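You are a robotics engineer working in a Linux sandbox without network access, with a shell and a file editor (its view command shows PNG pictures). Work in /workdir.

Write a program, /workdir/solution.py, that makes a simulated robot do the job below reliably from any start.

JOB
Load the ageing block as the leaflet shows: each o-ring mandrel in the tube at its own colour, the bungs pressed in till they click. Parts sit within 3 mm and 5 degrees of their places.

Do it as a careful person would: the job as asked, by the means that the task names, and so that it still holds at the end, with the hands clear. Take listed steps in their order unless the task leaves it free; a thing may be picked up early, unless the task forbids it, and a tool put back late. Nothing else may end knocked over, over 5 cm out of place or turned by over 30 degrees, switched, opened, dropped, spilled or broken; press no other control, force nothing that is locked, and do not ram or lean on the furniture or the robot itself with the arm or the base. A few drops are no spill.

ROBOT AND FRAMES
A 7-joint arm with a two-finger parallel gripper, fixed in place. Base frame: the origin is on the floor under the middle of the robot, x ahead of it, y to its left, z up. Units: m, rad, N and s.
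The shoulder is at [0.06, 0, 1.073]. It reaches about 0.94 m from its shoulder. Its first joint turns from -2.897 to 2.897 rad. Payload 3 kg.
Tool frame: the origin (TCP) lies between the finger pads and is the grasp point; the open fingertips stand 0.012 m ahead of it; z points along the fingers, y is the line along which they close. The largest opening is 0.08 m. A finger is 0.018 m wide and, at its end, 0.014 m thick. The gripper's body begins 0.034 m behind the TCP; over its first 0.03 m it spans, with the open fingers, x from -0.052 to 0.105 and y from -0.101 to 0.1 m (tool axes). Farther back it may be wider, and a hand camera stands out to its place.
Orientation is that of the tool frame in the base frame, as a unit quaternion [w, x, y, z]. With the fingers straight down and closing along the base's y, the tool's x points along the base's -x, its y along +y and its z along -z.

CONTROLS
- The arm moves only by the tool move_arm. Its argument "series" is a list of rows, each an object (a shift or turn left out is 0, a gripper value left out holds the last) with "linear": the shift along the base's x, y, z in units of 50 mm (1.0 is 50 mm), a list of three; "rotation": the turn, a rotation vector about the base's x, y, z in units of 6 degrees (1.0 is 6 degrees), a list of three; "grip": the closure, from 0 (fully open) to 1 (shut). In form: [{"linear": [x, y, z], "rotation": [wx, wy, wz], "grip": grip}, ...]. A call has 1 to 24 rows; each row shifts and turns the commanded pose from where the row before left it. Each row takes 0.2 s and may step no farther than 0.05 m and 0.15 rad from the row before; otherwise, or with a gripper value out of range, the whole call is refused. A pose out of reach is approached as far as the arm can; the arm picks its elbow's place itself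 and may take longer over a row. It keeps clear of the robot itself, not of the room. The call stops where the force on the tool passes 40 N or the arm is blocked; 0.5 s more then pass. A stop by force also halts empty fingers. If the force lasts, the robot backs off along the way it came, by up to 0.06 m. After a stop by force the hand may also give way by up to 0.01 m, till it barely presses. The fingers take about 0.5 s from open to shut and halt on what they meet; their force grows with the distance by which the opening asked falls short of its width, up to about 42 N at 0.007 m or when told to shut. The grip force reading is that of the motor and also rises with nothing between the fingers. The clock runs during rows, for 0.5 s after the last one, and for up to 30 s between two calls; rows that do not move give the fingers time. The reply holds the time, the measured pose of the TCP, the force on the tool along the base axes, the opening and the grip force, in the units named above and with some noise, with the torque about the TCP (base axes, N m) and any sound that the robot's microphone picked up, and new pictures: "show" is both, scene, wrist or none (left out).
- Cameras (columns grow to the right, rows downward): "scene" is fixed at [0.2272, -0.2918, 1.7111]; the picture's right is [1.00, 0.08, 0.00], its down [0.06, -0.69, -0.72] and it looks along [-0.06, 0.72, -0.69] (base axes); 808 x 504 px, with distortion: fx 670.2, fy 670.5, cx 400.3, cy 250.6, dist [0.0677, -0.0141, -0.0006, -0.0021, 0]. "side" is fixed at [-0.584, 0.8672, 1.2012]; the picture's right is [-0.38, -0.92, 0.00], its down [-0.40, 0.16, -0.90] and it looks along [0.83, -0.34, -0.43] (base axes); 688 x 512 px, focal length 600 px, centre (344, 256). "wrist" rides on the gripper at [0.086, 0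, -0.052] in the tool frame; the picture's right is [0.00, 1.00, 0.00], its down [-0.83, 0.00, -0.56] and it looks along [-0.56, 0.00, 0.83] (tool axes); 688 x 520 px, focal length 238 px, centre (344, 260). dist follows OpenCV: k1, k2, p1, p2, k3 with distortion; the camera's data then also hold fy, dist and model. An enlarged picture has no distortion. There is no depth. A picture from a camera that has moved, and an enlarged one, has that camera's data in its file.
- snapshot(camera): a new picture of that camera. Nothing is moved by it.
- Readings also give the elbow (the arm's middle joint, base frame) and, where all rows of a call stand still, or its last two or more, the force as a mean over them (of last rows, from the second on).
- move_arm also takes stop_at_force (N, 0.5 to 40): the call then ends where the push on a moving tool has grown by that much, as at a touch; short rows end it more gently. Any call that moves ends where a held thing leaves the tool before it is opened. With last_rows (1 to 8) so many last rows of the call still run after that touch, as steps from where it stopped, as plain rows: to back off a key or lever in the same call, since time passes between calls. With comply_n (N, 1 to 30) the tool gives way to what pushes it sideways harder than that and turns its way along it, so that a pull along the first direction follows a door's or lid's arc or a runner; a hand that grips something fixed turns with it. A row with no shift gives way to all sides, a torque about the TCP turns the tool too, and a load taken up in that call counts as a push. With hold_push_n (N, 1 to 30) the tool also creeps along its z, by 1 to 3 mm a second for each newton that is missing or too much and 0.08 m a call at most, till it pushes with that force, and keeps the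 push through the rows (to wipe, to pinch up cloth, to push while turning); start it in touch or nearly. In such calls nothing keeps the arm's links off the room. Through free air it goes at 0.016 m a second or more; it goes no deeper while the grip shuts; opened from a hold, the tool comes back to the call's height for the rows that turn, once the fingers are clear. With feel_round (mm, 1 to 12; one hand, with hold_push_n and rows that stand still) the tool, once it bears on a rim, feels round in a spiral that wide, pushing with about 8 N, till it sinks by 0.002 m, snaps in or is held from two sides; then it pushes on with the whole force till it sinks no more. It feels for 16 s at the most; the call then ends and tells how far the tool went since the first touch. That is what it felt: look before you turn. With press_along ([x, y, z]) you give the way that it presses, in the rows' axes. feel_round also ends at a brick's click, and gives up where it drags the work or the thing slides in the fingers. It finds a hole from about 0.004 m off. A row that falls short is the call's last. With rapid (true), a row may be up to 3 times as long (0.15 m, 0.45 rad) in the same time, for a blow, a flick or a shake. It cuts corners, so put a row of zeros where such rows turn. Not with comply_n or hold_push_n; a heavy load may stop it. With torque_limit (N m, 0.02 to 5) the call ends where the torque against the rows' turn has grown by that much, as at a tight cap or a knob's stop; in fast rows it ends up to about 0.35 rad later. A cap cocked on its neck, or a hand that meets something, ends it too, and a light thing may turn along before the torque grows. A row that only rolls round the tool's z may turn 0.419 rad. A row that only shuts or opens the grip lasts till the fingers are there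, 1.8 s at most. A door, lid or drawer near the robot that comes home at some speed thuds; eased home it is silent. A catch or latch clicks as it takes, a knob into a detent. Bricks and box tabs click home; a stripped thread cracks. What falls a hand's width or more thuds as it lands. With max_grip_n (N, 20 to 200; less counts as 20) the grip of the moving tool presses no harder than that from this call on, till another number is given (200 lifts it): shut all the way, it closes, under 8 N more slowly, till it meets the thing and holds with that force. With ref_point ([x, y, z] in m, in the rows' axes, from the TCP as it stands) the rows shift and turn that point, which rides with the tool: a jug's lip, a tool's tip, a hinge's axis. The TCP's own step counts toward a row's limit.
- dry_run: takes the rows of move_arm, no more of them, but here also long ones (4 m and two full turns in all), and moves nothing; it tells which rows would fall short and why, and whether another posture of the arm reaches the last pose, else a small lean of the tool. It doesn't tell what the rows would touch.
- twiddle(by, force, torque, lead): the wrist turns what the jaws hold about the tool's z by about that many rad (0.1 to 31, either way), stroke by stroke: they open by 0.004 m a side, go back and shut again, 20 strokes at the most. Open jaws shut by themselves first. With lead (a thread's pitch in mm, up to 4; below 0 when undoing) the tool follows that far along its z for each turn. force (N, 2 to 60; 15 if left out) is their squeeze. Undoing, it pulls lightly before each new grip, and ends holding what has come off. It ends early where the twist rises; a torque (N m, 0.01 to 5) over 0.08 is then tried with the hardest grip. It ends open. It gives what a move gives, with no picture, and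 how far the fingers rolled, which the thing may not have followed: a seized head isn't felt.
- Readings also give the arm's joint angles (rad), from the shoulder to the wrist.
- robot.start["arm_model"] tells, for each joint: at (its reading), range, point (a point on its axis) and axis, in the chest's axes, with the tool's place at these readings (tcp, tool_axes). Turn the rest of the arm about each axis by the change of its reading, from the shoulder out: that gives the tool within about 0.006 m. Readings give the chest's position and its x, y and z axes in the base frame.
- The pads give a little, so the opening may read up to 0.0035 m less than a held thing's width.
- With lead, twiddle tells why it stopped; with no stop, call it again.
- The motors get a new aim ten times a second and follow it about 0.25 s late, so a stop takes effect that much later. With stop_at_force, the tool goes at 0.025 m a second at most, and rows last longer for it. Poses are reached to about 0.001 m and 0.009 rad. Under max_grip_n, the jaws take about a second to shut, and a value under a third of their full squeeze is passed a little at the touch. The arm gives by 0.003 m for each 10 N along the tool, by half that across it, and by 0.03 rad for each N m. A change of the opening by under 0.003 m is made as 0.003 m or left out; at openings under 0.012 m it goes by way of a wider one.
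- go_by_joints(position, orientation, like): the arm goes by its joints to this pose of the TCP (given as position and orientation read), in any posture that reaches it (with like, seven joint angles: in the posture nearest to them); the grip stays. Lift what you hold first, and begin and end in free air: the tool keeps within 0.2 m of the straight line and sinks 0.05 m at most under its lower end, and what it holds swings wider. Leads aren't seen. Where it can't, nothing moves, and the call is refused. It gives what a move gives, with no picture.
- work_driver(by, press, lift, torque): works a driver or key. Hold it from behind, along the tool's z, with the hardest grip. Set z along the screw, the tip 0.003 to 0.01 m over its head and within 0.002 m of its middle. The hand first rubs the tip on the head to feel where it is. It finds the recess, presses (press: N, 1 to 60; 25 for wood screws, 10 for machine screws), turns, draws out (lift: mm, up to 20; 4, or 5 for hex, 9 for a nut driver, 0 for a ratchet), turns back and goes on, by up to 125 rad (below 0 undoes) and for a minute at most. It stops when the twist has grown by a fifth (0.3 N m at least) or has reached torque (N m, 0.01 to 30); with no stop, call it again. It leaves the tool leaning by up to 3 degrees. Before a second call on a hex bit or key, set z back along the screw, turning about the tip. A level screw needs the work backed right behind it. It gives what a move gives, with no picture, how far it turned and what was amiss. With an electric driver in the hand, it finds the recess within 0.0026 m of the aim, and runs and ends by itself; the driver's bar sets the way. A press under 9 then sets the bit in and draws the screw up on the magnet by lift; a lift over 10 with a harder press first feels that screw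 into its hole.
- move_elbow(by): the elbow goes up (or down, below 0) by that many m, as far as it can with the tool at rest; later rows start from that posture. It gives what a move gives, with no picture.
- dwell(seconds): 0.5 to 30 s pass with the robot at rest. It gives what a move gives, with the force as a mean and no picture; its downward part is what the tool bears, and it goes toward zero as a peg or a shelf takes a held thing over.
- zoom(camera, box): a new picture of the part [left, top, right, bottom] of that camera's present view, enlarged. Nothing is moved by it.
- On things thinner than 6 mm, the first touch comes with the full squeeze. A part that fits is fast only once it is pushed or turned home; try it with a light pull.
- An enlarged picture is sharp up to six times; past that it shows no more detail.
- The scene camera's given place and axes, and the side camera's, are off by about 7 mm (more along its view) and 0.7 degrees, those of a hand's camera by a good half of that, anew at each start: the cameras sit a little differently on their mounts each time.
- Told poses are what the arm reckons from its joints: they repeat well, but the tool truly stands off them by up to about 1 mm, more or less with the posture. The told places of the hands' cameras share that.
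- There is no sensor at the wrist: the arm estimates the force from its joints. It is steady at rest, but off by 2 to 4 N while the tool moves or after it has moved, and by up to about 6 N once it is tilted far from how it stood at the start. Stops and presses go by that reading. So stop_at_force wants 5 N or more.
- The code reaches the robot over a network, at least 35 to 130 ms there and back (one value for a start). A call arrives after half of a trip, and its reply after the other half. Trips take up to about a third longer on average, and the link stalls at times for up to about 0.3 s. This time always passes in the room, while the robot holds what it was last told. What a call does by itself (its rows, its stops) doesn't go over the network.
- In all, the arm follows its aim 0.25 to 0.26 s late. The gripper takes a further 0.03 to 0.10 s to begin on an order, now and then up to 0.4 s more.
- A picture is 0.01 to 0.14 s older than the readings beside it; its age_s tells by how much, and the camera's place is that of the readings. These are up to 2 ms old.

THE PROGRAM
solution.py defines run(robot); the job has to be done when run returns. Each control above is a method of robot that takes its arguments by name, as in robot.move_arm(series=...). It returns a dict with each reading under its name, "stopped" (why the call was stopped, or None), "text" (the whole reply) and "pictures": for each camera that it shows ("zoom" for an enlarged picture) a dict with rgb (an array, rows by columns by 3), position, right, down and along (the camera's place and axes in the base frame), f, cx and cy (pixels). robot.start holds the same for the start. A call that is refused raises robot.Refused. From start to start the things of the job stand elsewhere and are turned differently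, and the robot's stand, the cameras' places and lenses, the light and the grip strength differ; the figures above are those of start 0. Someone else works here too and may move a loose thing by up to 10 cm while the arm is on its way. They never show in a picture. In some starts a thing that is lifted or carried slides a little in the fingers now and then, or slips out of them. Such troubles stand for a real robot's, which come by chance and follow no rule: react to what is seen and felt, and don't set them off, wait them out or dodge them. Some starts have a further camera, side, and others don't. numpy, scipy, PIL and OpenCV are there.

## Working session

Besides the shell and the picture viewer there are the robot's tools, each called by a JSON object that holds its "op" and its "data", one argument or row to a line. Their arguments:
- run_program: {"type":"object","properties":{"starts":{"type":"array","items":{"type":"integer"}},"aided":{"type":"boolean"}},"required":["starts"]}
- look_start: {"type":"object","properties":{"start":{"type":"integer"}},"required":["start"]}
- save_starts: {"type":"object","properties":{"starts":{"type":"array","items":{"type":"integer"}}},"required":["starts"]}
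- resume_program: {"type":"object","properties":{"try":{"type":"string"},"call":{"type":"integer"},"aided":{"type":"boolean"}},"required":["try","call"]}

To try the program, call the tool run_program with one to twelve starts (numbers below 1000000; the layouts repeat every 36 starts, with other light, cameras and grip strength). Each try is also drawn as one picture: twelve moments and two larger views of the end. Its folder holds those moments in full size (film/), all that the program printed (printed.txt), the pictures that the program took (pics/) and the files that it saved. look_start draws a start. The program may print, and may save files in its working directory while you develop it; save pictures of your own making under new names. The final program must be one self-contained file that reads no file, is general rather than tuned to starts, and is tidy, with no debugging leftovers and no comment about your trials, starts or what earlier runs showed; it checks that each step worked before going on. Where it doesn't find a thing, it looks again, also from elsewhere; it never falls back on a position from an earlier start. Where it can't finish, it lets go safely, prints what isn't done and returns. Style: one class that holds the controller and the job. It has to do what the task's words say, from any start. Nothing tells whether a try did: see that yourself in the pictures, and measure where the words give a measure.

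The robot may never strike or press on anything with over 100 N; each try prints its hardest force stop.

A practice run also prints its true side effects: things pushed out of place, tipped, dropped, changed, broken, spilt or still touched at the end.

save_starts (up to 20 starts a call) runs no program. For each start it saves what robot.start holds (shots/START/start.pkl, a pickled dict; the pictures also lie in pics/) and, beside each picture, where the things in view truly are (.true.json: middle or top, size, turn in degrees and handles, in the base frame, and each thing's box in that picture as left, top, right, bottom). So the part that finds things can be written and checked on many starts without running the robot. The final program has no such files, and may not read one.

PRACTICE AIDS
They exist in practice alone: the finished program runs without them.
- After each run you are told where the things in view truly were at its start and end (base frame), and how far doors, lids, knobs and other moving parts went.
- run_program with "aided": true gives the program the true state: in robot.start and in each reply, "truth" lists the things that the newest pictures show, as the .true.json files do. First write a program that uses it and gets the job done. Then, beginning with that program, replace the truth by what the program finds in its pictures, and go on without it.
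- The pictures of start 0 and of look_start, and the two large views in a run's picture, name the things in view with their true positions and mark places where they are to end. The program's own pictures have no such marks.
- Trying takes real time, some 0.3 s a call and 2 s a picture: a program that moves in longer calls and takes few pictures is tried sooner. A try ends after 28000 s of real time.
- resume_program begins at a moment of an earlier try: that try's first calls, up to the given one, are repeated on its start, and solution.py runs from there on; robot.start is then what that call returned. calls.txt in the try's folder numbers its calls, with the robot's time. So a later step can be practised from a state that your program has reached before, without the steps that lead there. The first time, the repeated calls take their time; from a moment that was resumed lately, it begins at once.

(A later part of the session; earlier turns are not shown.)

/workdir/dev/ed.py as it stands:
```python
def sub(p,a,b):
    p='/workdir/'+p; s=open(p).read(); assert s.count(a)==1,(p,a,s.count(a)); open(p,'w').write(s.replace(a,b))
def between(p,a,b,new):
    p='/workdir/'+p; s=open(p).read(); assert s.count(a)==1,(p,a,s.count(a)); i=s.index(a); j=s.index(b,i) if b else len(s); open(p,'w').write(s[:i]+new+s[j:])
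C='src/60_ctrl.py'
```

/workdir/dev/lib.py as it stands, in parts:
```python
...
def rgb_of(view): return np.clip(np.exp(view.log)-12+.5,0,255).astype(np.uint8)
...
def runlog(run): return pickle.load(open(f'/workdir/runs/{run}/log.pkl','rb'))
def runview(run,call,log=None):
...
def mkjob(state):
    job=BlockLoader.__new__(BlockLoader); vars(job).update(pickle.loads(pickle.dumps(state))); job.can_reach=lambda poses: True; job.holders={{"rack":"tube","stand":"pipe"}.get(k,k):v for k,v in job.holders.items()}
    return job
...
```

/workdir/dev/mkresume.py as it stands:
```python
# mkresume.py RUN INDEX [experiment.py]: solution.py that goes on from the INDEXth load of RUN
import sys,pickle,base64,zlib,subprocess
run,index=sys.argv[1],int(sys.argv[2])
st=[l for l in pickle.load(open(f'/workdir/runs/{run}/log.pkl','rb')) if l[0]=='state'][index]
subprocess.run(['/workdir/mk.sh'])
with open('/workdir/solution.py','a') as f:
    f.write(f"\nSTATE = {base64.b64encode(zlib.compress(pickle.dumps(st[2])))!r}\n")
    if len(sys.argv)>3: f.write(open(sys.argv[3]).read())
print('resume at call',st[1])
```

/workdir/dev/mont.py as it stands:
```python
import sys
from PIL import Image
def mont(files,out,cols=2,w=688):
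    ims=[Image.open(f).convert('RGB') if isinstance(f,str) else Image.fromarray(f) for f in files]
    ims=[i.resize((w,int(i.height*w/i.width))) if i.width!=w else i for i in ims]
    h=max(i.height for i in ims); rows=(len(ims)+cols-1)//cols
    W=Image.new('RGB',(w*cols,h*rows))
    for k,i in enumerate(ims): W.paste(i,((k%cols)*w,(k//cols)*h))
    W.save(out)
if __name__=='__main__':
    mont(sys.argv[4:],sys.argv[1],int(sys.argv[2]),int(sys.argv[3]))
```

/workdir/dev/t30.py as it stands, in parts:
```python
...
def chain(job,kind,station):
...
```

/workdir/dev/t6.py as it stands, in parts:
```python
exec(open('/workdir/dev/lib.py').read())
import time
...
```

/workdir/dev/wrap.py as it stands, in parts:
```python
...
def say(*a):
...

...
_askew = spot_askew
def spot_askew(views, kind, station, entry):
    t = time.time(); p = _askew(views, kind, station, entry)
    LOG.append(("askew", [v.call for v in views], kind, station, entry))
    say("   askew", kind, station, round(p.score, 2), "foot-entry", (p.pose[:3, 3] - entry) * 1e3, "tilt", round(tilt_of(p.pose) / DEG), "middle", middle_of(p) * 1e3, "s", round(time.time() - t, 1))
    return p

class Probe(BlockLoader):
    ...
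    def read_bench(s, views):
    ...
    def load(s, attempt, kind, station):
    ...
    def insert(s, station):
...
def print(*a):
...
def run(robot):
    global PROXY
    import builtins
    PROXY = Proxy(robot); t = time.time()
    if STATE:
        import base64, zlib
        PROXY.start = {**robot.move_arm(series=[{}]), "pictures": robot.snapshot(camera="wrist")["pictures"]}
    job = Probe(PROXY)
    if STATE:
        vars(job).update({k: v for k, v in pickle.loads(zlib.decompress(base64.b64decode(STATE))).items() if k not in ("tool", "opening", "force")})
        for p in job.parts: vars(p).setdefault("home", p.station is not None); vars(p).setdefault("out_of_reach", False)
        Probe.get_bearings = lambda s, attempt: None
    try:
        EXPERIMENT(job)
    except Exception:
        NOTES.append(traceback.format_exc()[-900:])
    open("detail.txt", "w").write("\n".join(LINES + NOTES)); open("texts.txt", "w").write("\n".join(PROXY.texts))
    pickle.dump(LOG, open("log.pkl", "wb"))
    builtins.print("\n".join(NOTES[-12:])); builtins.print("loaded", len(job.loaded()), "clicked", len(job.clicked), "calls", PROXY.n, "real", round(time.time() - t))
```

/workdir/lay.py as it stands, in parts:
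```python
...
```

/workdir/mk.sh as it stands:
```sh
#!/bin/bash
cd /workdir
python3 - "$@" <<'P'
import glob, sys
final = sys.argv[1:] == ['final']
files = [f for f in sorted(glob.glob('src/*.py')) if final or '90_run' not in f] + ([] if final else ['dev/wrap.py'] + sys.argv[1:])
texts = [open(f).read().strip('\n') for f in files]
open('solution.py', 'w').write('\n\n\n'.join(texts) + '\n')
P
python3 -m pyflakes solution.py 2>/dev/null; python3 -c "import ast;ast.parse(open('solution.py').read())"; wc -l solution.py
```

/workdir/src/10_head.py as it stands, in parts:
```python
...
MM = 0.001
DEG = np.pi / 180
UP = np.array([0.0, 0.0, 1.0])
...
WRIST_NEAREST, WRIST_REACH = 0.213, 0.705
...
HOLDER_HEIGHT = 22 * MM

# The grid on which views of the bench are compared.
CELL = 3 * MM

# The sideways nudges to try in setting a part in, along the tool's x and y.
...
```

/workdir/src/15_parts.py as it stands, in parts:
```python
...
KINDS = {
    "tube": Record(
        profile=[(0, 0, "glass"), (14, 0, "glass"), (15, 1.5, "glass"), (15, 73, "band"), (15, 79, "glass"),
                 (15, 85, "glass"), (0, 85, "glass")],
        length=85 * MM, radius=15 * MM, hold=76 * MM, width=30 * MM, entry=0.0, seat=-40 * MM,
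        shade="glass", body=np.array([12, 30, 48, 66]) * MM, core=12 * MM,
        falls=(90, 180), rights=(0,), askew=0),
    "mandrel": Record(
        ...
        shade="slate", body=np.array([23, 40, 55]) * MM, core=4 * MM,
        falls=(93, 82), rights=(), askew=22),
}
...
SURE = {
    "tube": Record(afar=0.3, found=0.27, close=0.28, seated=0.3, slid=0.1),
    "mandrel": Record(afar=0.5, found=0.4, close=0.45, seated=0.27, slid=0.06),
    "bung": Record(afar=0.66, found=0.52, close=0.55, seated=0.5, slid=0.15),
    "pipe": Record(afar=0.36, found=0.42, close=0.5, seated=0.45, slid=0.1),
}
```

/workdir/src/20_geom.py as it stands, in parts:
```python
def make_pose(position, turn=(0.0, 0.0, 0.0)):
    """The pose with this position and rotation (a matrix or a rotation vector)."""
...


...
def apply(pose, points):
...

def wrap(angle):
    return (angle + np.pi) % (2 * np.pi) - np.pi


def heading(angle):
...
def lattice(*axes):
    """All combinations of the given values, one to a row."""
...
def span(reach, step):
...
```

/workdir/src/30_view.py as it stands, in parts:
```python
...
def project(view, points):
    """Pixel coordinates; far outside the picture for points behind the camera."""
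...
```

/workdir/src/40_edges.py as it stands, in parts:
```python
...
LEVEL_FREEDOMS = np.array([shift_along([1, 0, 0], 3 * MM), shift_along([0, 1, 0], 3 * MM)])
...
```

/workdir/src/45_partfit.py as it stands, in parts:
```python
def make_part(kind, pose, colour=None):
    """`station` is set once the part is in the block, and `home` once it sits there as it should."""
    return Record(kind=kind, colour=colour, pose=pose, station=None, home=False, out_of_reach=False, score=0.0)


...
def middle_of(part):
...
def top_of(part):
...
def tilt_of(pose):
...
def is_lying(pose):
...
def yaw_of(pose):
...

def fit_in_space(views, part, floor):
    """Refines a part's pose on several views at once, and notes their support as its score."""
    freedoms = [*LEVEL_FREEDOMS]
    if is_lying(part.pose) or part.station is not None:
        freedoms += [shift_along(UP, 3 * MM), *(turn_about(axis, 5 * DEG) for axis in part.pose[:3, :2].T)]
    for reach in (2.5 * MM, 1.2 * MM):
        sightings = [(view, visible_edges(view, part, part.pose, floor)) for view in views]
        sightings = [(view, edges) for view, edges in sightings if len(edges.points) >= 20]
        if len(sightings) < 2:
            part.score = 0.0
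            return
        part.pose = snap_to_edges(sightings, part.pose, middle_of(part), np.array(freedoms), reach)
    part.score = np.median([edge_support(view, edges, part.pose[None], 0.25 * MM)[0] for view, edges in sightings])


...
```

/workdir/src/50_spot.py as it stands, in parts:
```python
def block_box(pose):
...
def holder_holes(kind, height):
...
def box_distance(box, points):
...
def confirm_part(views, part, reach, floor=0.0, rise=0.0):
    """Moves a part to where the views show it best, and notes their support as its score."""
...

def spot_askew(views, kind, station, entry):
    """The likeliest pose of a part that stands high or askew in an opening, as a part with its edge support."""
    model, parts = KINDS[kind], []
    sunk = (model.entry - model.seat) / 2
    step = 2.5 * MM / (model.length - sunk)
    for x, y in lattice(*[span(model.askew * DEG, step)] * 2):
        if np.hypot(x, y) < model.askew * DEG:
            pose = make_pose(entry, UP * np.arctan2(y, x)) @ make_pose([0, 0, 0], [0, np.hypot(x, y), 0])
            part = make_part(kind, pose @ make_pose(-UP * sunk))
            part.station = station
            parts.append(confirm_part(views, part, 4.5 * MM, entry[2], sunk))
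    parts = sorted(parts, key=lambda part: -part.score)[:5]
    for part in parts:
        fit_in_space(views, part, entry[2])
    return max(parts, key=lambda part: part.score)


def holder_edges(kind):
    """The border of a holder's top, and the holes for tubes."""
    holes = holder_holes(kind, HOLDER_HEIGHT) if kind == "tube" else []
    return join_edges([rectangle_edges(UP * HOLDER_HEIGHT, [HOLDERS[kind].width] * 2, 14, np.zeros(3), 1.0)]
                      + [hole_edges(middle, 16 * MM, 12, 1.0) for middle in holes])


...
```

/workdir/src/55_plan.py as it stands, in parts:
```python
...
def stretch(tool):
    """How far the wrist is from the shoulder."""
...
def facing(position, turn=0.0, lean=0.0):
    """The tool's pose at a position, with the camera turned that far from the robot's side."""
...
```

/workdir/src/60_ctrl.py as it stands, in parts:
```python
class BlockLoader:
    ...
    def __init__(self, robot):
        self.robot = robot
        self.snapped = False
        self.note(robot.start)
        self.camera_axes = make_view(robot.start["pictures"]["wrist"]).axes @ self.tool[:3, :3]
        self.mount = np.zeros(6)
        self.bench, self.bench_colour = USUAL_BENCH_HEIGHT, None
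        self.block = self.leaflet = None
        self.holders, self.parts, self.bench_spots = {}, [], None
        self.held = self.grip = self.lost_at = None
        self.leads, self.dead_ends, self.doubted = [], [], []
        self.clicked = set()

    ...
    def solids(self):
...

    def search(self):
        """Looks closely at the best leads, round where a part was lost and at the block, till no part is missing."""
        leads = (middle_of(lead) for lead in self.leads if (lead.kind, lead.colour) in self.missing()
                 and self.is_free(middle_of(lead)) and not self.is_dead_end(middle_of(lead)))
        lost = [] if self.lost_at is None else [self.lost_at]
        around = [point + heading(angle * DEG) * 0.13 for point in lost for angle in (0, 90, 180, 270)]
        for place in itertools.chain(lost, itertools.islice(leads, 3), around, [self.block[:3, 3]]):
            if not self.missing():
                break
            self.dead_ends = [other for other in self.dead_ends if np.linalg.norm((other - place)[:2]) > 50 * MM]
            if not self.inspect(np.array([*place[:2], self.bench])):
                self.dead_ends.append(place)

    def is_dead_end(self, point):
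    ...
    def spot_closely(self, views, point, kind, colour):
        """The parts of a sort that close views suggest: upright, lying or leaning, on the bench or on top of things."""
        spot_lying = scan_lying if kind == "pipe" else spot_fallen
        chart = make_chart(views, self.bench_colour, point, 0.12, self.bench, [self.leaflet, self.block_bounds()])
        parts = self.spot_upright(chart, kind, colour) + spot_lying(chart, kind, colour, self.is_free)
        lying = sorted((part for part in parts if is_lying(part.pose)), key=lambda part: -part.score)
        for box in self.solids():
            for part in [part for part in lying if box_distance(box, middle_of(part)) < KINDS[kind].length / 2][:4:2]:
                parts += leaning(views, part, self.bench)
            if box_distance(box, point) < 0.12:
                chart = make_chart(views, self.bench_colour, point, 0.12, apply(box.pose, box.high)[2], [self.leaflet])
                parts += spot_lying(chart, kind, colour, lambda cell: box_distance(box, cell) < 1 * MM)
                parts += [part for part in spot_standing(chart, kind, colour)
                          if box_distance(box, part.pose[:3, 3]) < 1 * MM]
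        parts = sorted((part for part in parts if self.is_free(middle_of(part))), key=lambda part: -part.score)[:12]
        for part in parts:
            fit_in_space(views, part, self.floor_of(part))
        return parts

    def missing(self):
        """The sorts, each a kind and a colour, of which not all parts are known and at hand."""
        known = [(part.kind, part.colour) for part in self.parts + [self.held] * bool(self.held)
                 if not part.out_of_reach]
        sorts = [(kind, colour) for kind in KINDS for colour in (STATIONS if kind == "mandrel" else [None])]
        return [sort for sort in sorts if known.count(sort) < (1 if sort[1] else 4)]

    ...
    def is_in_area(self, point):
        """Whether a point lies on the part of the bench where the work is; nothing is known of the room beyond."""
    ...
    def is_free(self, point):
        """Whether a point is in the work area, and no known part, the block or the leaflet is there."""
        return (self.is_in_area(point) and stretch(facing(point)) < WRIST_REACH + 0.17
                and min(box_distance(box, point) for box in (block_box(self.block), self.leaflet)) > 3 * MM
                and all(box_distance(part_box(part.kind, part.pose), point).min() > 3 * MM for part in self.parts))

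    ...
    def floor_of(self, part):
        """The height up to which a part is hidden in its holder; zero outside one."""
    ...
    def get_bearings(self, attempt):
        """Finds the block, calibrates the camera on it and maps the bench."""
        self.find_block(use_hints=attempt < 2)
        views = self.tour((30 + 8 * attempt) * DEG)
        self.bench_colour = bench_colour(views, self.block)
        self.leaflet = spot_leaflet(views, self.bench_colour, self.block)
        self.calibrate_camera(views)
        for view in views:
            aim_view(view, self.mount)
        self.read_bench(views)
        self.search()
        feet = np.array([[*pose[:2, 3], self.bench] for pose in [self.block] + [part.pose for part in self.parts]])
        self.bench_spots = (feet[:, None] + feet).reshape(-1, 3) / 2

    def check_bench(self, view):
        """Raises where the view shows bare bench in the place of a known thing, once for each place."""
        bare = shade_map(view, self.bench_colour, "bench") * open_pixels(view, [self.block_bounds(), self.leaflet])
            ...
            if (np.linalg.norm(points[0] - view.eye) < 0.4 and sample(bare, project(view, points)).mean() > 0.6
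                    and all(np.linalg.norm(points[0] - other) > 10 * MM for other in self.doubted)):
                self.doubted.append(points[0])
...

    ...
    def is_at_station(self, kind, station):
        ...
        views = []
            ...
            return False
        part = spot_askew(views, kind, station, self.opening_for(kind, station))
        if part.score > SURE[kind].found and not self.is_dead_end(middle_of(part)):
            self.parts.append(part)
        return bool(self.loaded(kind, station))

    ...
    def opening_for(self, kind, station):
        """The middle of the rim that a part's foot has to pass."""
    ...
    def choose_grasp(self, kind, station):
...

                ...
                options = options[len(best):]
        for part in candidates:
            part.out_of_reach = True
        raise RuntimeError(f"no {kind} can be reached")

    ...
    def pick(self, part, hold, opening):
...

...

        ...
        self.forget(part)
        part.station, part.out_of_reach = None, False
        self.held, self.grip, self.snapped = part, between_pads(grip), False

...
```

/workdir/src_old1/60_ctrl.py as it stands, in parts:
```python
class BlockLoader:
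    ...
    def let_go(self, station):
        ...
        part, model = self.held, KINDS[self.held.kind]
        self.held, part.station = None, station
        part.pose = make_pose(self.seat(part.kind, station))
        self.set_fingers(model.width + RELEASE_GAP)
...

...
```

```bash
cd /workdir; for s in 192 199; do awk '/pipe slipped/{f=1} f' runs/058_start$s/detail.txt | grep -v "held#\|block#\|elbow\|pipe#\|not seated\|askew" | head -16 | cut -c1-150; echo; done; grep -h "STOP" runs/058_*/detail.txt | cut -c1-160; grep -h "upright?" runs/058_*/detail.txt | wc -l;  grep -h "upright?" runs/058_start197/detail.txt
```

```text
!! Setback: the pipe slipped out of the fingers.
bench ['tube', 'pipe'] pip:0.65 pip:0.57 pip:0.49 call 440
   lead pipe 0.36 [ 74.8 568.6 737.2] tilt 93 yaw -140
   lead pipe 0.35 [ 70.3 568.6 739.2] tilt 82 yaw -144
   lead pipe 0.32 [ 76.3 568.6 737.2] tilt 93 yaw 44
   lead pipe 0.31 [ 74.8 570.1 739.2] tilt 82 yaw 36
inspect [395.4 405.5 730.4] missing [('pipe', None)]
   found pipe None 0.71 [409.6 345.9 740.6] tilt 78 yaw -5
   -> True calls 440 448 s 43
pipe 0 tilt 0 call 449 t 660.4: at [399. 399. 735.] turn 0 lean 0 hold [ 0.  0. 52.] open 24 plan s 14.7
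   bung#465 0.91 dfoot [-0.7 -0.6 -0. ] dtop [-0.7 -0.6 -0. ]
   in: turn -4 foot-seat [-0.5 -0.1 -0.2] w 0.0079
pipe 1 tilt 0 call 473 t 719.8: at [439. 349. 735.] turn -3 lean 0 hold [ 0.  0. 52.] open 24 plan s 0.2
   bung#485 0.90 dfoot [-0.7 -0.4 -0. ] dtop [-0.7 -0.4 -0. ]
   in: turn 1 foot-seat [-0.5  0.3 -0.4] w 0.0078
pipe 2 tilt 0 call 493 t 746.5: at [395. 353. 735.] turn 4 lean 0 hold [ 0.  0. 52.] open 24 plan s 0.2

!! Setback: the pipe slipped out of the fingers.
bench ['tube', 'pipe'] pip:0.57 call 417
   lead pipe 0.41 [732.3 164.6 736.6] tilt 93 yaw -86
   lead pipe 0.38 [732.3 164.6 736.6] tilt 93 yaw 90
   lead pipe 0.36 [732.3 164.6 738.6] tilt 82 yaw -90
   lead pipe 0.34 [729.3 232.1 736.6] tilt 93 yaw 90
inspect [438.9 197.6 729.8] missing [('pipe', None)]
   found pipe None 0.63 [466.3 197.2 739.3] tilt 104 yaw -174
   -> True calls 417 425 s 29
pipe 2 tilt 0 call 426 t 640.9: at [496. 192. 735.] turn -4 lean 0 hold [ 0.  0. 52.] open 24 plan s 8.1
   bung#439 0.86 dfoot [-0.  -0.2 -0. ] dtop [-0.  -0.2 -0. ]
   in: turn -22 foot-seat [ 0.6 -0.1 -0.2] w 0.008
!! Setback: no pipe can be reached.
bench ['tube', 'pipe']  call 469
   lead pipe 0.35 [337.2 -29.2 736.6] tilt 93 yaw 78
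   lead pipe 0.34 [337.2 -27.7 738.6] tilt 82 yaw 78

   STOP 382 stopped in row 1: the force on the tool passed its limit at 40 N (the readings are from after the stop); the commanded pose is now the measured one
   STOP 106 stopped in row 4: the held thing left the tool; the commanded pose is now the measured one
   STOP 143 stopped in row 4: the held thing left the tool; the commanded pose is now the measured one
   STOP 416 stopped in row 5: the held thing left the tool; the commanded pose is now the measured one
   STOP 370 stopped in row 5: the held thing left the tool; the commanded pose is now the measured one
   STOP 396 stopped in row 1: the force on the tool passed its limit at 40 N (the readings are from after the stop); the commanded pose is now the measured one
   STOP 394 stopped in row 5: the held thing left the tool; the commanded pose is now the measured one
22
   upright? 0.56/1 0.68/1 0.68/1 0.69/1
   upright? 0.42/1 0.55/1 0.70/4 0.71/3
   upright? 0.34/0 0.40/0 0.69/10 0.69/10
   upright? 0.64/0 0.63/0 0.65/0 0.65/0
```

```bash
cd /workdir/dev && cat > t63.py <<'E'
from lib import *
fs=[]
for run in ('058_start192','058_start199'):
    log=runlog(run); l=[l for l in log if l[0]=='inspect' and ('pipe',None) in mkjob(l[2]).missing()][0]
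    st=[x for x in log if x[0]=='state' and x[1]>l[1][-1]][0]; job=mkjob(st[2])
    p=[p for p in job.parts if p.kind=='pipe' and p.station is None and tilt_of(p.pose)>.3][0]
    H=job.holders['pipe']; print(run,'foot/top in holder frame',apply(np.linalg.inv(H.pose),[p.pose[:3,3],top_of(p)])*1e3)
    for i,c in enumerate(l[1]):
        v=runview(run,c,log); im=rgb_of(v); u=project(v,middle_of(p)[None])[0].astype(int); r=170
        f=f'/tmp/o{run[-3:]}{i}.png'; cv2.imwrite(f,im[max(u[1]-r,0):u[1]+r,max(u[0]-r,0):u[0]+r,::-1]); fs.append(f)
mont(fs,'/tmp/m.png',4,400)
E
python3 t63.py; awk '/pipe slipped/{f=1} f' ../runs/058_start192/detail.txt | grep  "found\|^pipe\|^!!\|put down\|rest" | sed -n 2,14p | cut -c1-150
```

```text
058_start192 foot/top in holder frame [[-27.086  36.64    3.656]
 [-26.688 -23.94   16.844]]
058_start199 foot/top in holder frame [[-13.348 -21.06   17.169]
 [-29.709  36.738   1.816]]
   found pipe None 0.71 [409.6 345.9 740.6] tilt 78 yaw -5
pipe 0 tilt 0 call 449 t 660.4: at [399. 399. 735.] turn 0 lean 0 hold [ 0.  0. 52.] open 24 plan s 14.7
pipe 1 tilt 0 call 473 t 719.8: at [439. 349. 735.] turn -3 lean 0 hold [ 0.  0. 52.] open 24 plan s 0.2
pipe 2 tilt 0 call 493 t 746.5: at [395. 353. 735.] turn 4 lean 0 hold [ 0.  0. 52.] open 24 plan s 0.2
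!! Setback: no pipe can be reached.
   found pipe None 0.5 [409.  341.  734.7] tilt 92 yaw -9
!! Setback: no pipe can be reached.
   found pipe None 0.48 [385.4 370.6 740.6] tilt 108 yaw -96
!! Setback: no pipe can be reached.
   found pipe None 0.5 [417.2 339.2 734.5] tilt 94 yaw -7
!! Setback: no pipe can be reached.
   found pipe None 0.43 [386.  369.8 742.7] tilt 73 yaw 82
!! Setback: no pipe can be reached.
```

View /tmp/m.png

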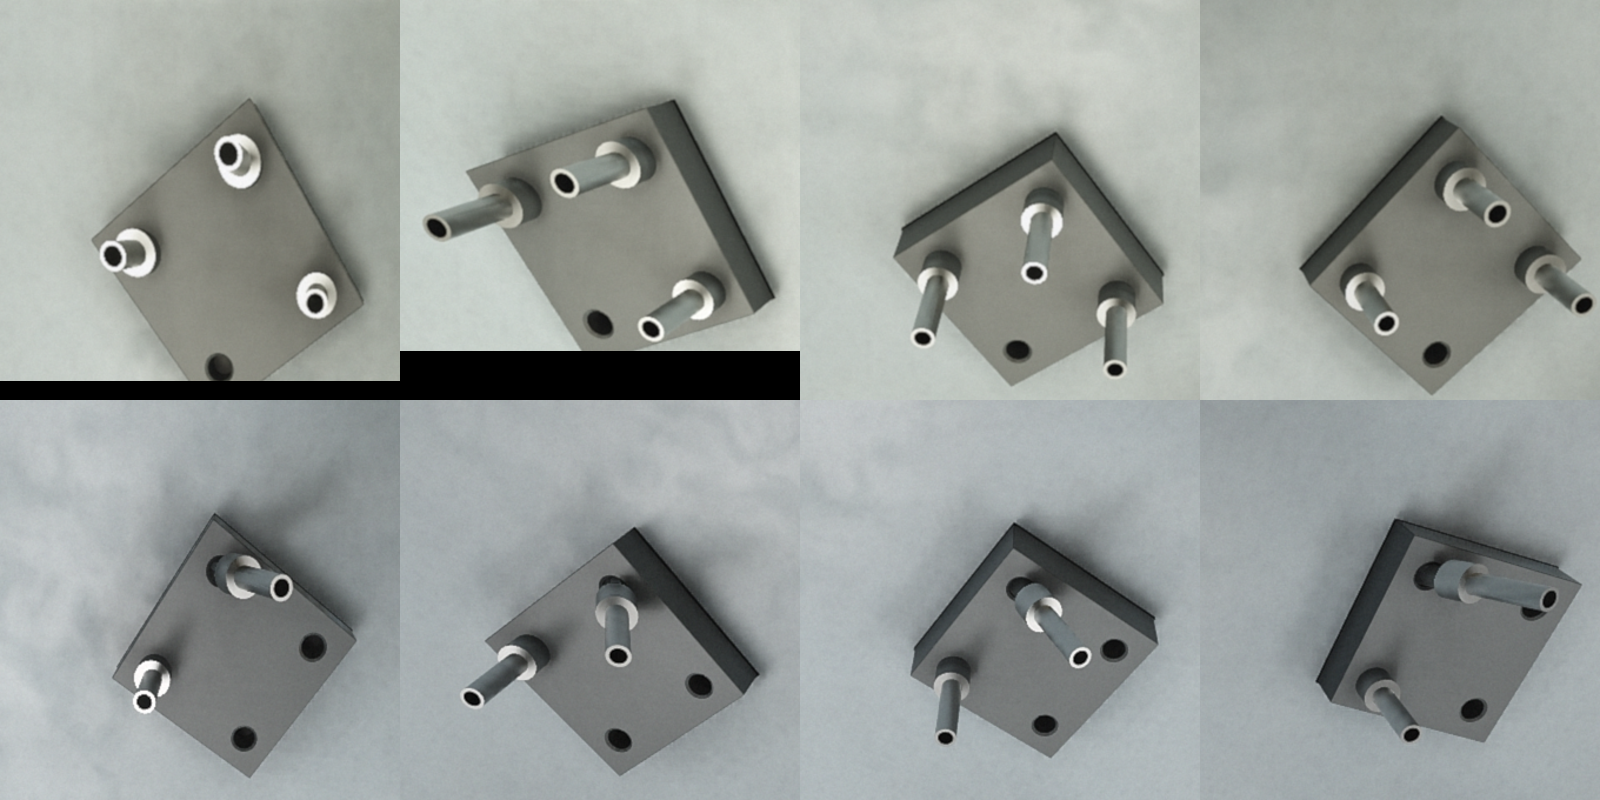

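```bash
cd /workdir && python3 - <<'E'
import sys; sys.path.insert(0,'dev')
from ed import *
P='src/45_partfit.py'; S='src/50_spot.py'
sub(P,'''def fit_in_space(views, part, floor):
    """Refines a part's pose on several views at once, and notes their support as its score."""
    freedoms = [*LEVEL_FREEDOMS]
    if is_lying(part.pose) or part.station is not None:
''','''def fit_in_space(views, part, floor, standing):
    """Refines a part's pose on several views at once, and notes their support as its score."""
    freedoms = [*LEVEL_FREEDOMS]
    if not standing:
''')
between(S,'def spot_askew(','def holder_edges','''def spot_askew(views, kind, entry):
    """The likeliest pose of a part that stands high or askew in an opening, as a part with its edge support."""
    model, parts = KINDS[kind], []
    sunk = (model.entry - model.seat) / 2
    step = 3.5 * MM / (model.length - sunk)
    for x, y in lattice(*[span(model.askew * DEG, step)] * 2):
        if np.hypot(x, y) < model.askew * DEG:
            pose = make_pose(entry, UP * np.arctan2(y, x)) @ make_pose([0, 0, 0], [0, np.hypot(x, y), 0])
            parts.append(confirm_part(views, make_part(kind, pose @ make_pose(-UP * sunk)), 4.5 * MM, entry[2], sunk))
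    parts = sorted(parts, key=lambda part: -part.score)[:5]
    for part in parts:
        fit_in_space(views, part, entry[2], standing=False)
    return max(parts, key=lambda part: part.score)


''')
sub(C,'''        part = spot_askew(views, kind, station, self.opening_for(kind, station))
        if part.score > SURE[kind].found and not self.is_dead_end(middle_of(part)):
''','''        part = spot_askew(views, kind, self.opening_for(kind, station))
        if part.score > SURE[kind].found and not self.is_dead_end(middle_of(part)):
            part.station = station
''')
sub(C,'''            fit_in_space(views, part, self.floor_of(part))
        return parts
''','''            fit_in_space(views, part, self.floor_of(part), standing=not is_lying(part.pose))
        if KINDS[kind].askew and kind in self.holders:
            parts += [spot_askew(views, kind, hole)
                      for hole in apply(self.holders[kind].pose, holder_holes(kind, HOLDER_HEIGHT))
                      if np.linalg.norm(hole - point) < 0.11 and self.is_free(hole + UP * 10 * MM)]
        return parts
''')
sub(C,'''"""The parts of a sort that close views suggest: upright, lying or leaning, on the bench or on top of things."""''','''"""The parts of a sort that close views suggest: upright, lying, leaning, on top of things or stuck askew."""''')
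sub(C,'''        """Whether a point is in the work area, and no known part, the block or the leaflet is there."""
        return (self.is_in_area(point) and stretch(facing(point)) < WRIST_REACH + 0.17
                and min(box_distance(box, point) for box in (block_box(self.block), self.leaflet)) > 3 * MM
''','''        """Whether a point is in the work area, and no known thing is there."""
        return (self.is_in_area(point) and stretch(facing(point)) < WRIST_REACH + 0.17
                and all(box_distance(box, point) > 2 * MM for box in (*self.solids(), self.leaflet))
''')
between(C,'    def search(self):','            if not self.missing():','''    def search(self, attempt):
        """Looks closely where a part was lost, at the best leads and round about, till no part is missing.

        Each attempt takes the next few places of a grid that spreads from there over the work area.
        """
        leads = (middle_of(lead) for lead in self.leads if (lead.kind, lead.colour) in self.missing()
                 and self.is_free(middle_of(lead)) and not self.is_dead_end(middle_of(lead)))
        middle = self.block[:3, 3] if self.lost_at is None else self.lost_at
        steps = lattice(*[span(1.0, SEARCH_PITCH)] * 2) @ heading(np.array([0, 60]) * DEG)
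        grid = [middle + step for step in sorted(steps, key=np.linalg.norm)[1:] if self.is_in_area(middle + step)]
        around = grid[6 * (attempt - 1): 6 * attempt] or grid[: 6 * bool(attempt)]
        for place in itertools.chain([middle], itertools.islice(leads, 3), around, [self.block[:3, 3]]):
''')
sub(C,'''        self.read_bench(views)
        self.search()
''','''        self.read_bench(views)
        self.search(0)
''')
sub(C,'''        self.search()
        if attempt == 3''','''        self.search(attempt)
        if attempt == 3''')
sub('src/10_head.py','''# The grid on which views of the bench are compared.
CELL = 3 * MM
''','''# The grid on which views of the bench are compared, and that of the places where a lost part is looked for.
CELL, SEARCH_PITCH = 3 * MM, 0.17
''')
sub('src/15_parts.py','rights=(), askew=22)','rights=(), askew=36)')
s=open('dev/wrap.py').read()
s=s.replace('def spot_askew(views, kind, station, entry):','def spot_askew(views, kind, entry):').replace('_askew(views, kind, station, entry)','_askew(views, kind, entry)').replace('kind, station, entry))','kind, None, entry))').replace('say("   askew", kind, station,','say("   askew", kind,')
open('dev/wrap.py','w').write(s)
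E
cat > dev/t64.py <<'E'
from lib import *
import time
for run in sys.argv[1:]:
    log=runlog(run); l=[l for l in log if l[0]=='inspect' and ('pipe',None) in mkjob(l[2]).missing()][0]
    job=mkjob(l[2]); views=[runview(run,c,log) for c in l[1]]
    for v in views: v.screens+=job.solids()
    t=time.time(); parts=job.spot_closely(views,l[3],'pipe',None); print(run,round(time.time()-t))
    for p in sorted(parts,key=lambda p:-p.score)[:5]: print('  ',round(p.score,2),(middle_of(p)*1e3).round(),round(tilt_of(p.pose)/DEG),round(yaw_of(p.pose)/DEG),job.is_free(middle_of(p)))
E
cd dev; python3 t64.py 058_start192 058_start199
```

```text
058_start192 39
   0.5 [315. 524. 738.] 77 165 False
   0.44 [316. 523. 738.] 98 -19 False
   0.36 [313. 522. 744.] 112 -15 True
   0.32 [314. 522. 743.] 68 165 True
   0.3 [313. 520. 751.] 124 -11 True
058_start199 46
   0.79 [446. 207. 774.] 22 117 True
   0.4 [449. 230. 774.] 31 -120 True
   0.29 [434. 220. 757.] 92 81 True
   0.25 [447. 223. 758.] 94 -87 True
   0.25 [463. 186. 758.] 93 160 True
```

```bash
cd /workdir && python3 - <<'E'
import sys; sys.path.insert(0,'dev')
from ed import *
P='src/45_partfit.py'
sub(P,'home=False, out_of_reach=False, score','home=False, score')
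sub(C,'''        self.leads, self.dead_ends, self.doubted = [], [], []
''','''        self.leads, self.dead_ends, self.doubted, self.beyond_reach = [], [], [], []
''')
sub(C,'''        known = [(part.kind, part.colour) for part in self.parts + [self.held] * bool(self.held)
                 if not part.out_of_reach]
''','''        at_hand = [part for part in self.parts if not is_among(middle_of(part), self.beyond_reach, 15 * MM)]
        known = [(part.kind, part.colour) for part in at_hand + [self.held] * bool(self.held)]
''')
sub(C,'''        for part in candidates:
            part.out_of_reach = True
''','''        self.beyond_reach += [middle_of(part) for part in candidates]
''')
sub(C,'''        part.station, part.out_of_reach = None, False
''','''        part.station = None
''')
sub(C,'''                    and all(np.linalg.norm(points[0] - other) > 10 * MM for other in self.doubted)):''','''                    and not is_among(points[0], self.doubted, 10 * MM)):''')
sub('src/20_geom.py','''def wrap(angle):''','''def is_among(point, places, within):
    return any(np.linalg.norm(point - place) < within for place in places)


def wrap(angle):''')
s=open('dev/wrap.py').read()
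s=s.replace('; vars(p).setdefault("out_of_reach", False)','')
open('dev/wrap.py','w').write(s)
s=open('dev/lib.py').read()
s=s.replace("job.can_reach=lambda","vars(job).setdefault('beyond_reach',[]); job.can_reach=lambda")
open('dev/lib.py','w').write(s)
E
cat > dev/t65.py <<'E'
from lib import *
import time
KINDS['tube'].askew=30
n=0
for d in sorted(glob.glob('/workdir/runs/05[8]*')+glob.glob('/workdir/runs/04[013]*')):
    run=os.path.basename(d)
    if not os.path.exists(d+'/log.pkl'): continue
    log=runlog(run)
    for l in [l for l in log if l[0]=='inspect']:
        job=mkjob(l[2])
        for p in job.parts: vars(p).setdefault('home',True)
        if 'tube' not in job.holders or ('tube',None) not in job.missing(): continue
        holes=[h for h in apply(job.holders['tube'].pose,holder_holes('tube',HOLDER_HEIGHT)) if np.linalg.norm(h-l[3])<.11 and job.is_free(h+UP*.01)]
        if not holes or n>3: continue
        n+=1
        views=[runview(run,c,log) for c in l[1]]
        for v in views: v.screens+=job.solids()
        t=time.time(); ps=[spot_askew(views,'tube',h) for h in holes[:2]]
        print(run,[(round(float(p.score),2),round(tilt_of(p.pose)/DEG)) for p in ps],round(time.time()-t),flush=True)
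E
cd dev; timeout 560 python3 t65.py
```

```text
040_start165 [(0.06, 26), (0.04, 12)] 34
040_start165 [(0.05, 22), (0.05, 0)] 34
040_start165 [(0.04, 9), (0.06, 21)] 34
040_start165 [(0.08, 23), (0.04, 15)] 33
```

```bash
cd /workdir && sed -i 's/falls=(90, 180), rights=(0,), askew=0/falls=(90, 180), rights=(0,), askew=30/' src/15_parts.py && cat > dev/t66.py <<'E'
from lib import *
import time
n=0
for d in sorted(glob.glob('/workdir/runs/05[8]*')+glob.glob('/workdir/runs/04[013]*')):
    run=os.path.basename(d)
    if not os.path.exists(d+'/log.pkl'): continue
    log=runlog(run)
    for i,l in enumerate(log):
        if l[0]=='state' and l[3]=='tube' and l[5]==1 and l[2]['held'] is None:
            calls=[]
            for x in log[i+1:]:
                if x[0] in('read_bench','state'): break
                if x[0]=='fit_resting': calls.append(x[1])
            if len(calls)<2 or n>13: continue
            n+=1; job=mkjob(l[2]); views=[runview(run,c,log) for c in calls[:3]]
            t=time.time(); p=spot_askew(views,'tube',job.opening_for('tube',l[4]))
            print(run,l[4],round(float(p.score),2),round(tilt_of(p.pose)/DEG),round(time.time()-t),end='; ',flush=True)
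E
cd dev; timeout 560 python3 t66.py
```

```text
040_start144 3 0.06 26 15; 040_start165 1 0.08 26 14; 040_start165 3 0.09 26 14; 041_start146 2 0.06 23 15; 041_start150 1 0.1 30 14; 041_start150 2 0.1 25 14; 043_start160 0 0.1 17 14; 043_start162 3 0.06 23 15; 058_start192 3 0.09 24 15; 
```

```bash
cd /workdir && cat > dev/states.py <<'E'
import sys,pickle
for run in sys.argv[1:]:
    st=[l for l in pickle.load(open(f'/workdir/runs/{run}/log.pkl','rb')) if l[0]=='state']
    print(run,[(i,l[1],l[3],l[4],l[5]) for i,l in enumerate(st) if l[5]==1])
E
python3 dev/states.py 058_start199 058_start192 058_start189 058_start197
sed -i 's/        Probe.get_bearings = lambda/        vars(job).setdefault("beyond_reach", [])\n        Probe.get_bearings = lambda/' dev/wrap.py
python3 dev/mkresume.py 058_start199 15
```

```text
058_start199 [(15, 394, 'pipe', 2, 1), (17, 446, 'pipe', 3, 1)]
058_start192 [(4, 106, 'tube', 3, 1), (15, 416, 'pipe', 0, 1), (19, 513, 'pipe', 3, 1)]
058_start189 [(14, 393, 'pipe', 1, 1)]
058_start197 [(10, 278, 'bung', 1, 1)]
2109 solution.py
resume at call 394
```

{"op": "resume_program", "data": {
  "try": "058_start199",
  "call": 394
}}

```text
start 199: the program ran to its end; ended at 736 s after 79 calls; force stops 0; side effects: none; picture: runs/059_start199/film.png
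truly, at the start (base frame, m): ageing block middle [0.643, 0.391, 0.757], turned -94.0 degrees; ageing tube middle [0.39, 0.62, 0.772], turned -28.0 degrees; ageing tube middle [0.413, 0.475, 0.772], turned -18.0 degrees; ageing tube middle [0.488, 0.699, 0.772], turned -151.0 degrees; ageing tube middle [0.558, 0.49, 0.772], turned 103.0 degrees; o-ring mandrel middle [0.637, 0.221, 0.762], turned -129.0 degrees; o-ring mandrel middle [0.392, 0.094, 0.762], turned -143.0 degrees; o-ring mandrel middle [0.506, 0.126, 0.762], turned 121.0 degrees; o-ring mandrel middle [0.53, 0.048, 0.762], turned 138.0 degrees; vent pipe middle [0.448, 0.244, 0.766], turned -12.0 degrees; vent pipe middle [0.438, 0.199, 0.766], turned -12.0 degrees; vent pipe middle [0.493, 0.235, 0.766], turned -12.0 degrees; vent pipe middle [0.483, 0.19, 0.766], turned -12.0 degrees; bored bung middle [0.349, 0.445, 0.742], turned 36.0 degrees; bored bung middle [0.558, 0.387, 0.742], turned 28.0 degrees; bored bung middle [0.454, 0.359, 0.742], turned 54.0 degrees
truly, at the end (base frame, m): ageing block middle [0.643, 0.391, 0.757], turned -94.0 degrees; ageing tube middle [0.658, 0.475, 0.787], turned 94.0 degrees; ageing tube middle [0.654, 0.418, 0.787], turned 12.0 degrees; ageing tube middle [0.646, 0.305, 0.787], turned -34.0 degrees; ageing tube middle [0.65, 0.362, 0.787], turned 157.0 degrees; o-ring mandrel middle [0.658, 0.476, 0.781], turned 33.0 degrees; o-ring mandrel middle [0.654, 0.419, 0.781], turned 175.0 degrees; o-ring mandrel middle [0.65, 0.362, 0.781], turned 156.0 degrees; o-ring mandrel middle [0.645, 0.305, 0.781], turned -126.0 degrees; vent pipe middle [0.654, 0.419, 0.856], turned -35.0 degrees; vent pipe middle [0.646, 0.305, 0.856], turned -47.0 degrees;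 vent pipe middle [0.658, 0.476, 0.856], turned -35.0 degrees; vent pipe middle [0.65, 0.362, 0.856], turned -37.0 degrees; bored bung middle [0.658, 0.475, 0.83], turned -176.0 degrees; bored bung middle [0.65, 0.362, 0.83], turned 157.0 degrees; bored bung middle [0.654, 0.418, 0.83], turned 102.0 degrees
[4] Setback: the pipe isn't where it was.
loaded 16 clicked 4 calls 77 real 219
```

```bash
cd /workdir && grep -v "block#\|elbow\|held#\|lead" runs/059_start199/detail.txt | cut -c1-150 | tail -28; python3 dev/mkresume.py 058_start192 19
```

```text
   not seated pipe 2
   pipe#11 0.30 dfoot [0.9 0.4 1. ] dtop [0.8 0.4 1. ]
   not seated pipe 2
   pipe#15 0.13 dfoot [ 1.8 -2.   0. ] dtop [ 1.8 -2.   0. ]
   not seated pipe 2
   askew pipe 0.3 foot-entry [  6.3  -2.5 -11. ] tilt 33 middle [640.9 353.2 856.9] s 7.0
bench ['tube', 'pipe']  call 27
inspect [483.5 189.6 729.8] missing [('pipe', None)]
   askew pipe 0.81 foot-entry [ -1.3   0.4 -16.7] tilt 0 middle [497.1 191.6 766.1] s 8.8
   askew pipe 0.78 foot-entry [-0.8 -0.2 -5.9] tilt 22 middle [446.2 206.6 774.7] s 8.8
   askew pipe 0.11 foot-entry [  0.8   3.4 -13.4] tilt 13 middle [501.  234.6 768.6] s 9.4
   askew pipe 0.37 foot-entry [1.1 1.8 0.7] tilt 33 middle [449.8 230.5 778.3] s 9.6
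   found pipe None 0.81 [497.1 191.6 766.1] tilt 0 yaw -90
   found pipe None 0.78 [446.2 206.6 774.7] tilt 22 yaw 117
   -> True calls 27 35 s 70
pipe 2 tilt 0 call 36 t 647.0: at [497. 192. 735.] turn -4 lean 0 hold [ 0. -0. 52.] open 24 plan s 16.1
   pipe#39 0.87 dfoot [-0.3  0.1 -0.1] dtop [-0.3  0.1 -0.1]
   pipe#43 0.81 dfoot [ 0.3  0.3 -0.1] dtop [ 0.3  0.3 -0.1]
   bung#48 0.88 dfoot [ 0.1 -0.3 -0. ] dtop [ 0.1 -0.3 -0. ]
   in: turn -22 foot-seat [ 0.6 -0.4 -0.8] w 0.008
   pipe#55 0.79 dfoot [-0.5 -0.   0.7] dtop [-0.5 -0.1  0.7]
pipe 3 tilt 22 call 56 t 703.1: at [452. 197. 746.] turn -72 lean 12 hold [ 0.  0. 53.] open 26 plan s 0.7
   pipe#59 0.85 dfoot [-0.2  0.6 -0.1] dtop [-0.2  0.6 -0.1]
   pipe#64 0.81 dfoot [-0.2  0.1 -0.3] dtop [-0.2  0.1 -0.3]
   bung#69 0.88 dfoot [-0.1  0.  -0. ] dtop [-0.2 -0.  -0. ]
   in: turn -17 foot-seat [ 0.6  0.4 -1. ] w 0.008
   pipe#76 0.74 dfoot [-0.9 -0.   0.7] dtop [-0.9 -0.   0.7]
[4] Setback: the pipe isn't where it was.
2109 solution.py
resume at call 513
```

{"op": "resume_program", "data": {
  "try": "058_start192",
  "call": 513
}}

```text
start 192: the program ran to its end; ended at 977 s after 73 calls; force stops 0; side effects: none; picture: runs/060_start192/film.png
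truly, at the start (base frame, m): ageing block middle [0.31, 0.566, 0.757], turned -22.0 degrees; ageing tube middle [-0.06, 0.671, 0.772], turned 123.0 degrees; ageing tube middle [0.008, 0.528, 0.772], turned 161.0 degrees; ageing tube middle [0.19, 0.689, 0.772], turned 27.0 degrees; ageing tube middle [0.149, 0.653, 0.772], turned -109.0 degrees; o-ring mandrel middle [0.426, 0.273, 0.762], turned -80.0 degrees; o-ring mandrel middle [0.266, 0.291, 0.762], turned 50.0 degrees; o-ring mandrel middle [0.511, 0.418, 0.762], turned -37.0 degrees; o-ring mandrel middle [0.354, 0.233, 0.762], turned 114.0 degrees; vent pipe middle [0.357, 0.378, 0.766], turned 35.0 degrees; vent pipe middle [0.384, 0.34, 0.766], turned 35.0 degrees; vent pipe middle [0.395, 0.404, 0.766], turned 35.0 degrees; vent pipe middle [0.421, 0.367, 0.766], turned 35.0 degrees; bored bung middle [0.095, 0.46, 0.742], turned 39.0 degrees; bored bung middle [0.172, 0.491, 0.742], turned -173.0 degrees; bored bung middle [0.267, 0.435, 0.742], turned 168.0 degrees
truly, at the end (base frame, m): ageing block middle [0.31, 0.566, 0.757], turned -22.0 degrees; ageing tube middle [0.234, 0.606, 0.787], turned 160.0 degrees; ageing tube middle [0.34, 0.564, 0.787], turned -149.0 degrees; ageing tube middle [0.287, 0.585, 0.787], turned 128.0 degrees; ageing tube middle [0.393, 0.542, 0.787], turned -29.0 degrees; o-ring mandrel middle [0.233, 0.607, 0.781], turned -14.0 degrees; o-ring mandrel middle [0.287, 0.586, 0.781], turned 139.0 degrees; o-ring mandrel middle [0.339, 0.563, 0.781], turned 18.0 degrees; o-ring mandrel middle [0.392, 0.543, 0.781], turned 180.0 degrees; vent pipe middle [0.234, 0.607, 0.856], turned -28.0 degrees; vent pipe middle [0.34, 0.564, 0.856], turned -2.0 degrees; vent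 pipe middle [0.392, 0.542, 0.856], turned 160.0 degrees; vent pipe middle [0.286, 0.586, 0.856], turned -1.0 degrees; bored bung middle [0.34, 0.564, 0.83], turned 121.0 degrees; bored bung middle [0.287, 0.585, 0.83], turned -52.0 degrees; bored bung middle [0.393, 0.542, 0.83], turned -29.0 degrees
[0] Setback: no pipe can be reached.
loaded 16 clicked 4 calls 71 real 308
```

```bash
cd /workdir && grep -v "block#\|elbow\|held#\|lead\|not seated\|askew" runs/060_start192/detail.txt | cut -c1-150 | tail -42
```

```text
!! Setback: no pipe can be reached.
   pipe#3 0.17 dfoot [ 2.6  1.7 -0.9] dtop [ 2.6  1.7 -0.9]
   pipe#6 0.09 dfoot [ 2.7 -2.8 -2.1] dtop [ 2.7 -2.8 -2.1]
   pipe#10 0.11 dfoot [0.9 1.1 2. ] dtop [0.9 1.1 2. ]
bench ['tube', 'pipe']  call 23
inspect [395.4 405.5 730.4] missing [('pipe', None)]
   -> False calls 23 31 s 85
inspect [286.2 737.5 730.4] missing [('pipe', None)]
   -> False calls 31 39 s 44
inspect [442.3 351.1 730.4] missing [('pipe', None)]
   found pipe None 0.67 [534.1 252.1 737.8] tilt 91 yaw 1
   -> True calls 39 47 s 73
pipe 3 tilt 91 call 48 t 912.2: at [503. 252. 739.] turn -26 lean -45 hold [-9.  0. 55.] open 24 plan s 15.4
   pipe#52 0.61 dfoot [ 0.5  0.6 -0.1] dtop [ 0.5 -0.9  0.1]
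   pipe#56 0.60 dfoot [-0.2  1.2 -0. ] dtop [-0.2 -1.3  0. ]
   bung#62 0.76 dfoot [ 0.5 -0.7 -0. ] dtop [ 0.5 -0.7 -0. ]
   in: turn 2 foot-seat [-0.  -0.6 -0.3] w 0.0068
   pipe#69 0.82 dfoot [ 0.9  1.6 -0.3] dtop [ 0.8  1.6 -0.3]
[0] Setback: no pipe can be reached.
```

```bash
cd /workdir; grep -B7 -m1 "pipe slipped" runs/058_start199/detail.txt | cut -c1-140; sed -n '/^#39[2-4] /p' runs/058_start199/texts.txt | cut -c1-210; echo; grep -B9 -A12 "STOP 382" runs/058_start189/detail.txt | grep -v "held#.*\(dtop\)" | cut -c1-130;  sed -n '/^#38[0-3] /p' runs/058_start189/texts.txt | cut -c1-200; echo;  sed -n '/^#39[4-7] /p' runs/058_start194/texts.txt | cut -c1-200; grep -B3 -A3 "STOP 396" runs/058_start194/detail.txt | cut -c1-130
```

```text
   held#378 0.75 dfoot [ 0.7 -0.1 -0. ] dtop [ 0.  -0.1 -0. ]
   in: turn -25 foot-seat [ 0.8 -0.  -0.2] w 0.0077
   pipe#383 0.88 dfoot [ 1.3 -0.1 -1.4] dtop [ 1.3 -0.  -1.4]
pipe 2 tilt 0 call 384 t 566.0: at [439. 198. 735.] turn 2 lean 0 hold [ 0.  0. 52.] open 24 plan s 0.3
   pipe#387 0.88 dfoot [ 0.3 -0.4 -0.1] dtop [ 0.3 -0.4 -0.1]
   pipe#391 0.82 dfoot [-0.4 -0.  -0.1] dtop [-0.4 -0.  -0.1]
   STOP 394 stopped in row 5: the held thing left the tool; the commanded pose is now the measured one
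!! Setback: the pipe slipped out of the fingers.
#392 move_arm {'series': 1} t=577.0 | position=[0.4391, 0.1984, 0.7867] | force=[-1.4, -0.4, 2.2] | mean force=[-1.24, -0.06, 1.75] | grip_width=0.0077 | finger_force=45.4 | joint angles=[0.274, 0.311, 0.164, 2
#393 dry_run {'series': 1} every row is in reach=
#394 move_arm {'series': 19} stopped=stopped in row 5: the held thing left the tool; the commanded pose is now the measured one | t=578.6 | position=[0.4389, 0.1976, 0.8786] | force=[1.2, -1.8, -0.7] | grip_wid

   in: turn -37 foot-seat [ 0.8  0.3 -0.1] w 0.0077
   pipe#371 0.78 dfoot [ 1.2  0.2 -1.3] dtop [ 1.2  0.1 -1.3]
pipe 1 tilt 0 call 372 t 537.9: at [582.  21. 735.] turn -2 lean 0 hold [ 0.  0. 52.] open 24 plan s 0.4
   pipe#375 0.85 dfoot [-0.7 -0.  -0. ] dtop [-0.7 -0.  -0. ]
   pipe#381 0.79 dfoot [ 0.4 -0.3 -0. ] dtop [ 0.4 -0.3 -0. ]
   STOP 382 stopped in row 1: the force on the tool passed its limit at 40 N (the readings are from after the stop); the commanded
   block#385 0.97 d [-0.   0.3  0. ]
   bung#386 0.87 dfoot [ 0.5  0.  -0. ] dtop [ 0.5  0.  -0. ]
   in: turn -35 foot-seat [ 0.3 -0.3 -3.1] w 0.0082
   pipe#393 0.21 dfoot [-0.7 -2.2  2. ] dtop [-0.7 -2.2  2. ]
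#380 move_arm {'series': 3} t=549.9 | position=[0.5816, 0.0216, 0.7867] | force=[1.6, -1.7, 0.7] | mean force=[1.65, -1.66, 0.65] | grip_width=0.0238 | finger_force=0.1 | joint angles=[-0.188, 0.473, 
#381 zoom {'camera': 'wrist', 'box': [233, 215, 465, 447]} 2.24 times; it has an f, cx and cy of its own=
#382 move_arm {'series': 1} stopped=stopped in row 1: the force on the tool passed its limit at 40 N (the readings are from after the stop); the commanded pose is now the measured one | t=550.9 | posi
#383 dry_run {'series': 1} every row is in reach=

#394 move_arm {'series': 3} t=590.0 | position=[0.278, 0.4008, 0.7865] | force=[-0.9, 0.7, -2.1] | mean force=[-1.0, 0.0, -1.92] | grip_width=0.0239 | finger_force=0.1 | joint angles=[1.159, 0.353, -0
#395 zoom {'camera': 'wrist', 'box': [242, 223, 458, 439]} 2.41 times; it has an f, cx and cy of its own=
#396 move_arm {'series': 1} stopped=stopped in row 1: the force on the tool passed its limit at 40 N (the readings are from after the stop); the commanded pose is now the measured one | t=591.0 | posi
#397 dry_run {'series': 1} every row is in reach=
pipe 2 tilt 0 call 387 t 579.7: at [279. 401. 735.] turn 29 lean 0 hold [ 0.  0. 52.] open 24 plan s 0.3
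   pipe#390 0.80 dfoot [-0.5  0.2 -0.1] dtop [-0.5  0.2 -0.1]
   pipe#395 0.86 dfoot [ 0.   0.7 -0.2] dtop [ 0.   0.7 -0.2]
   STOP 396 stopped in row 1: the force on the tool passed its limit at 40 N (the readings are from after the stop); the commanded
   block#399 0.97 d [-0.   0.3  0. ]
   held#400 0.76 dfoot [ 0. -0. -0.] dtop [ 0. -0. -0.]
   held#400 0.73 dfoot [ 0.4 -0.  -0.2] dtop [ 0.4 -0.  -0.2]
```

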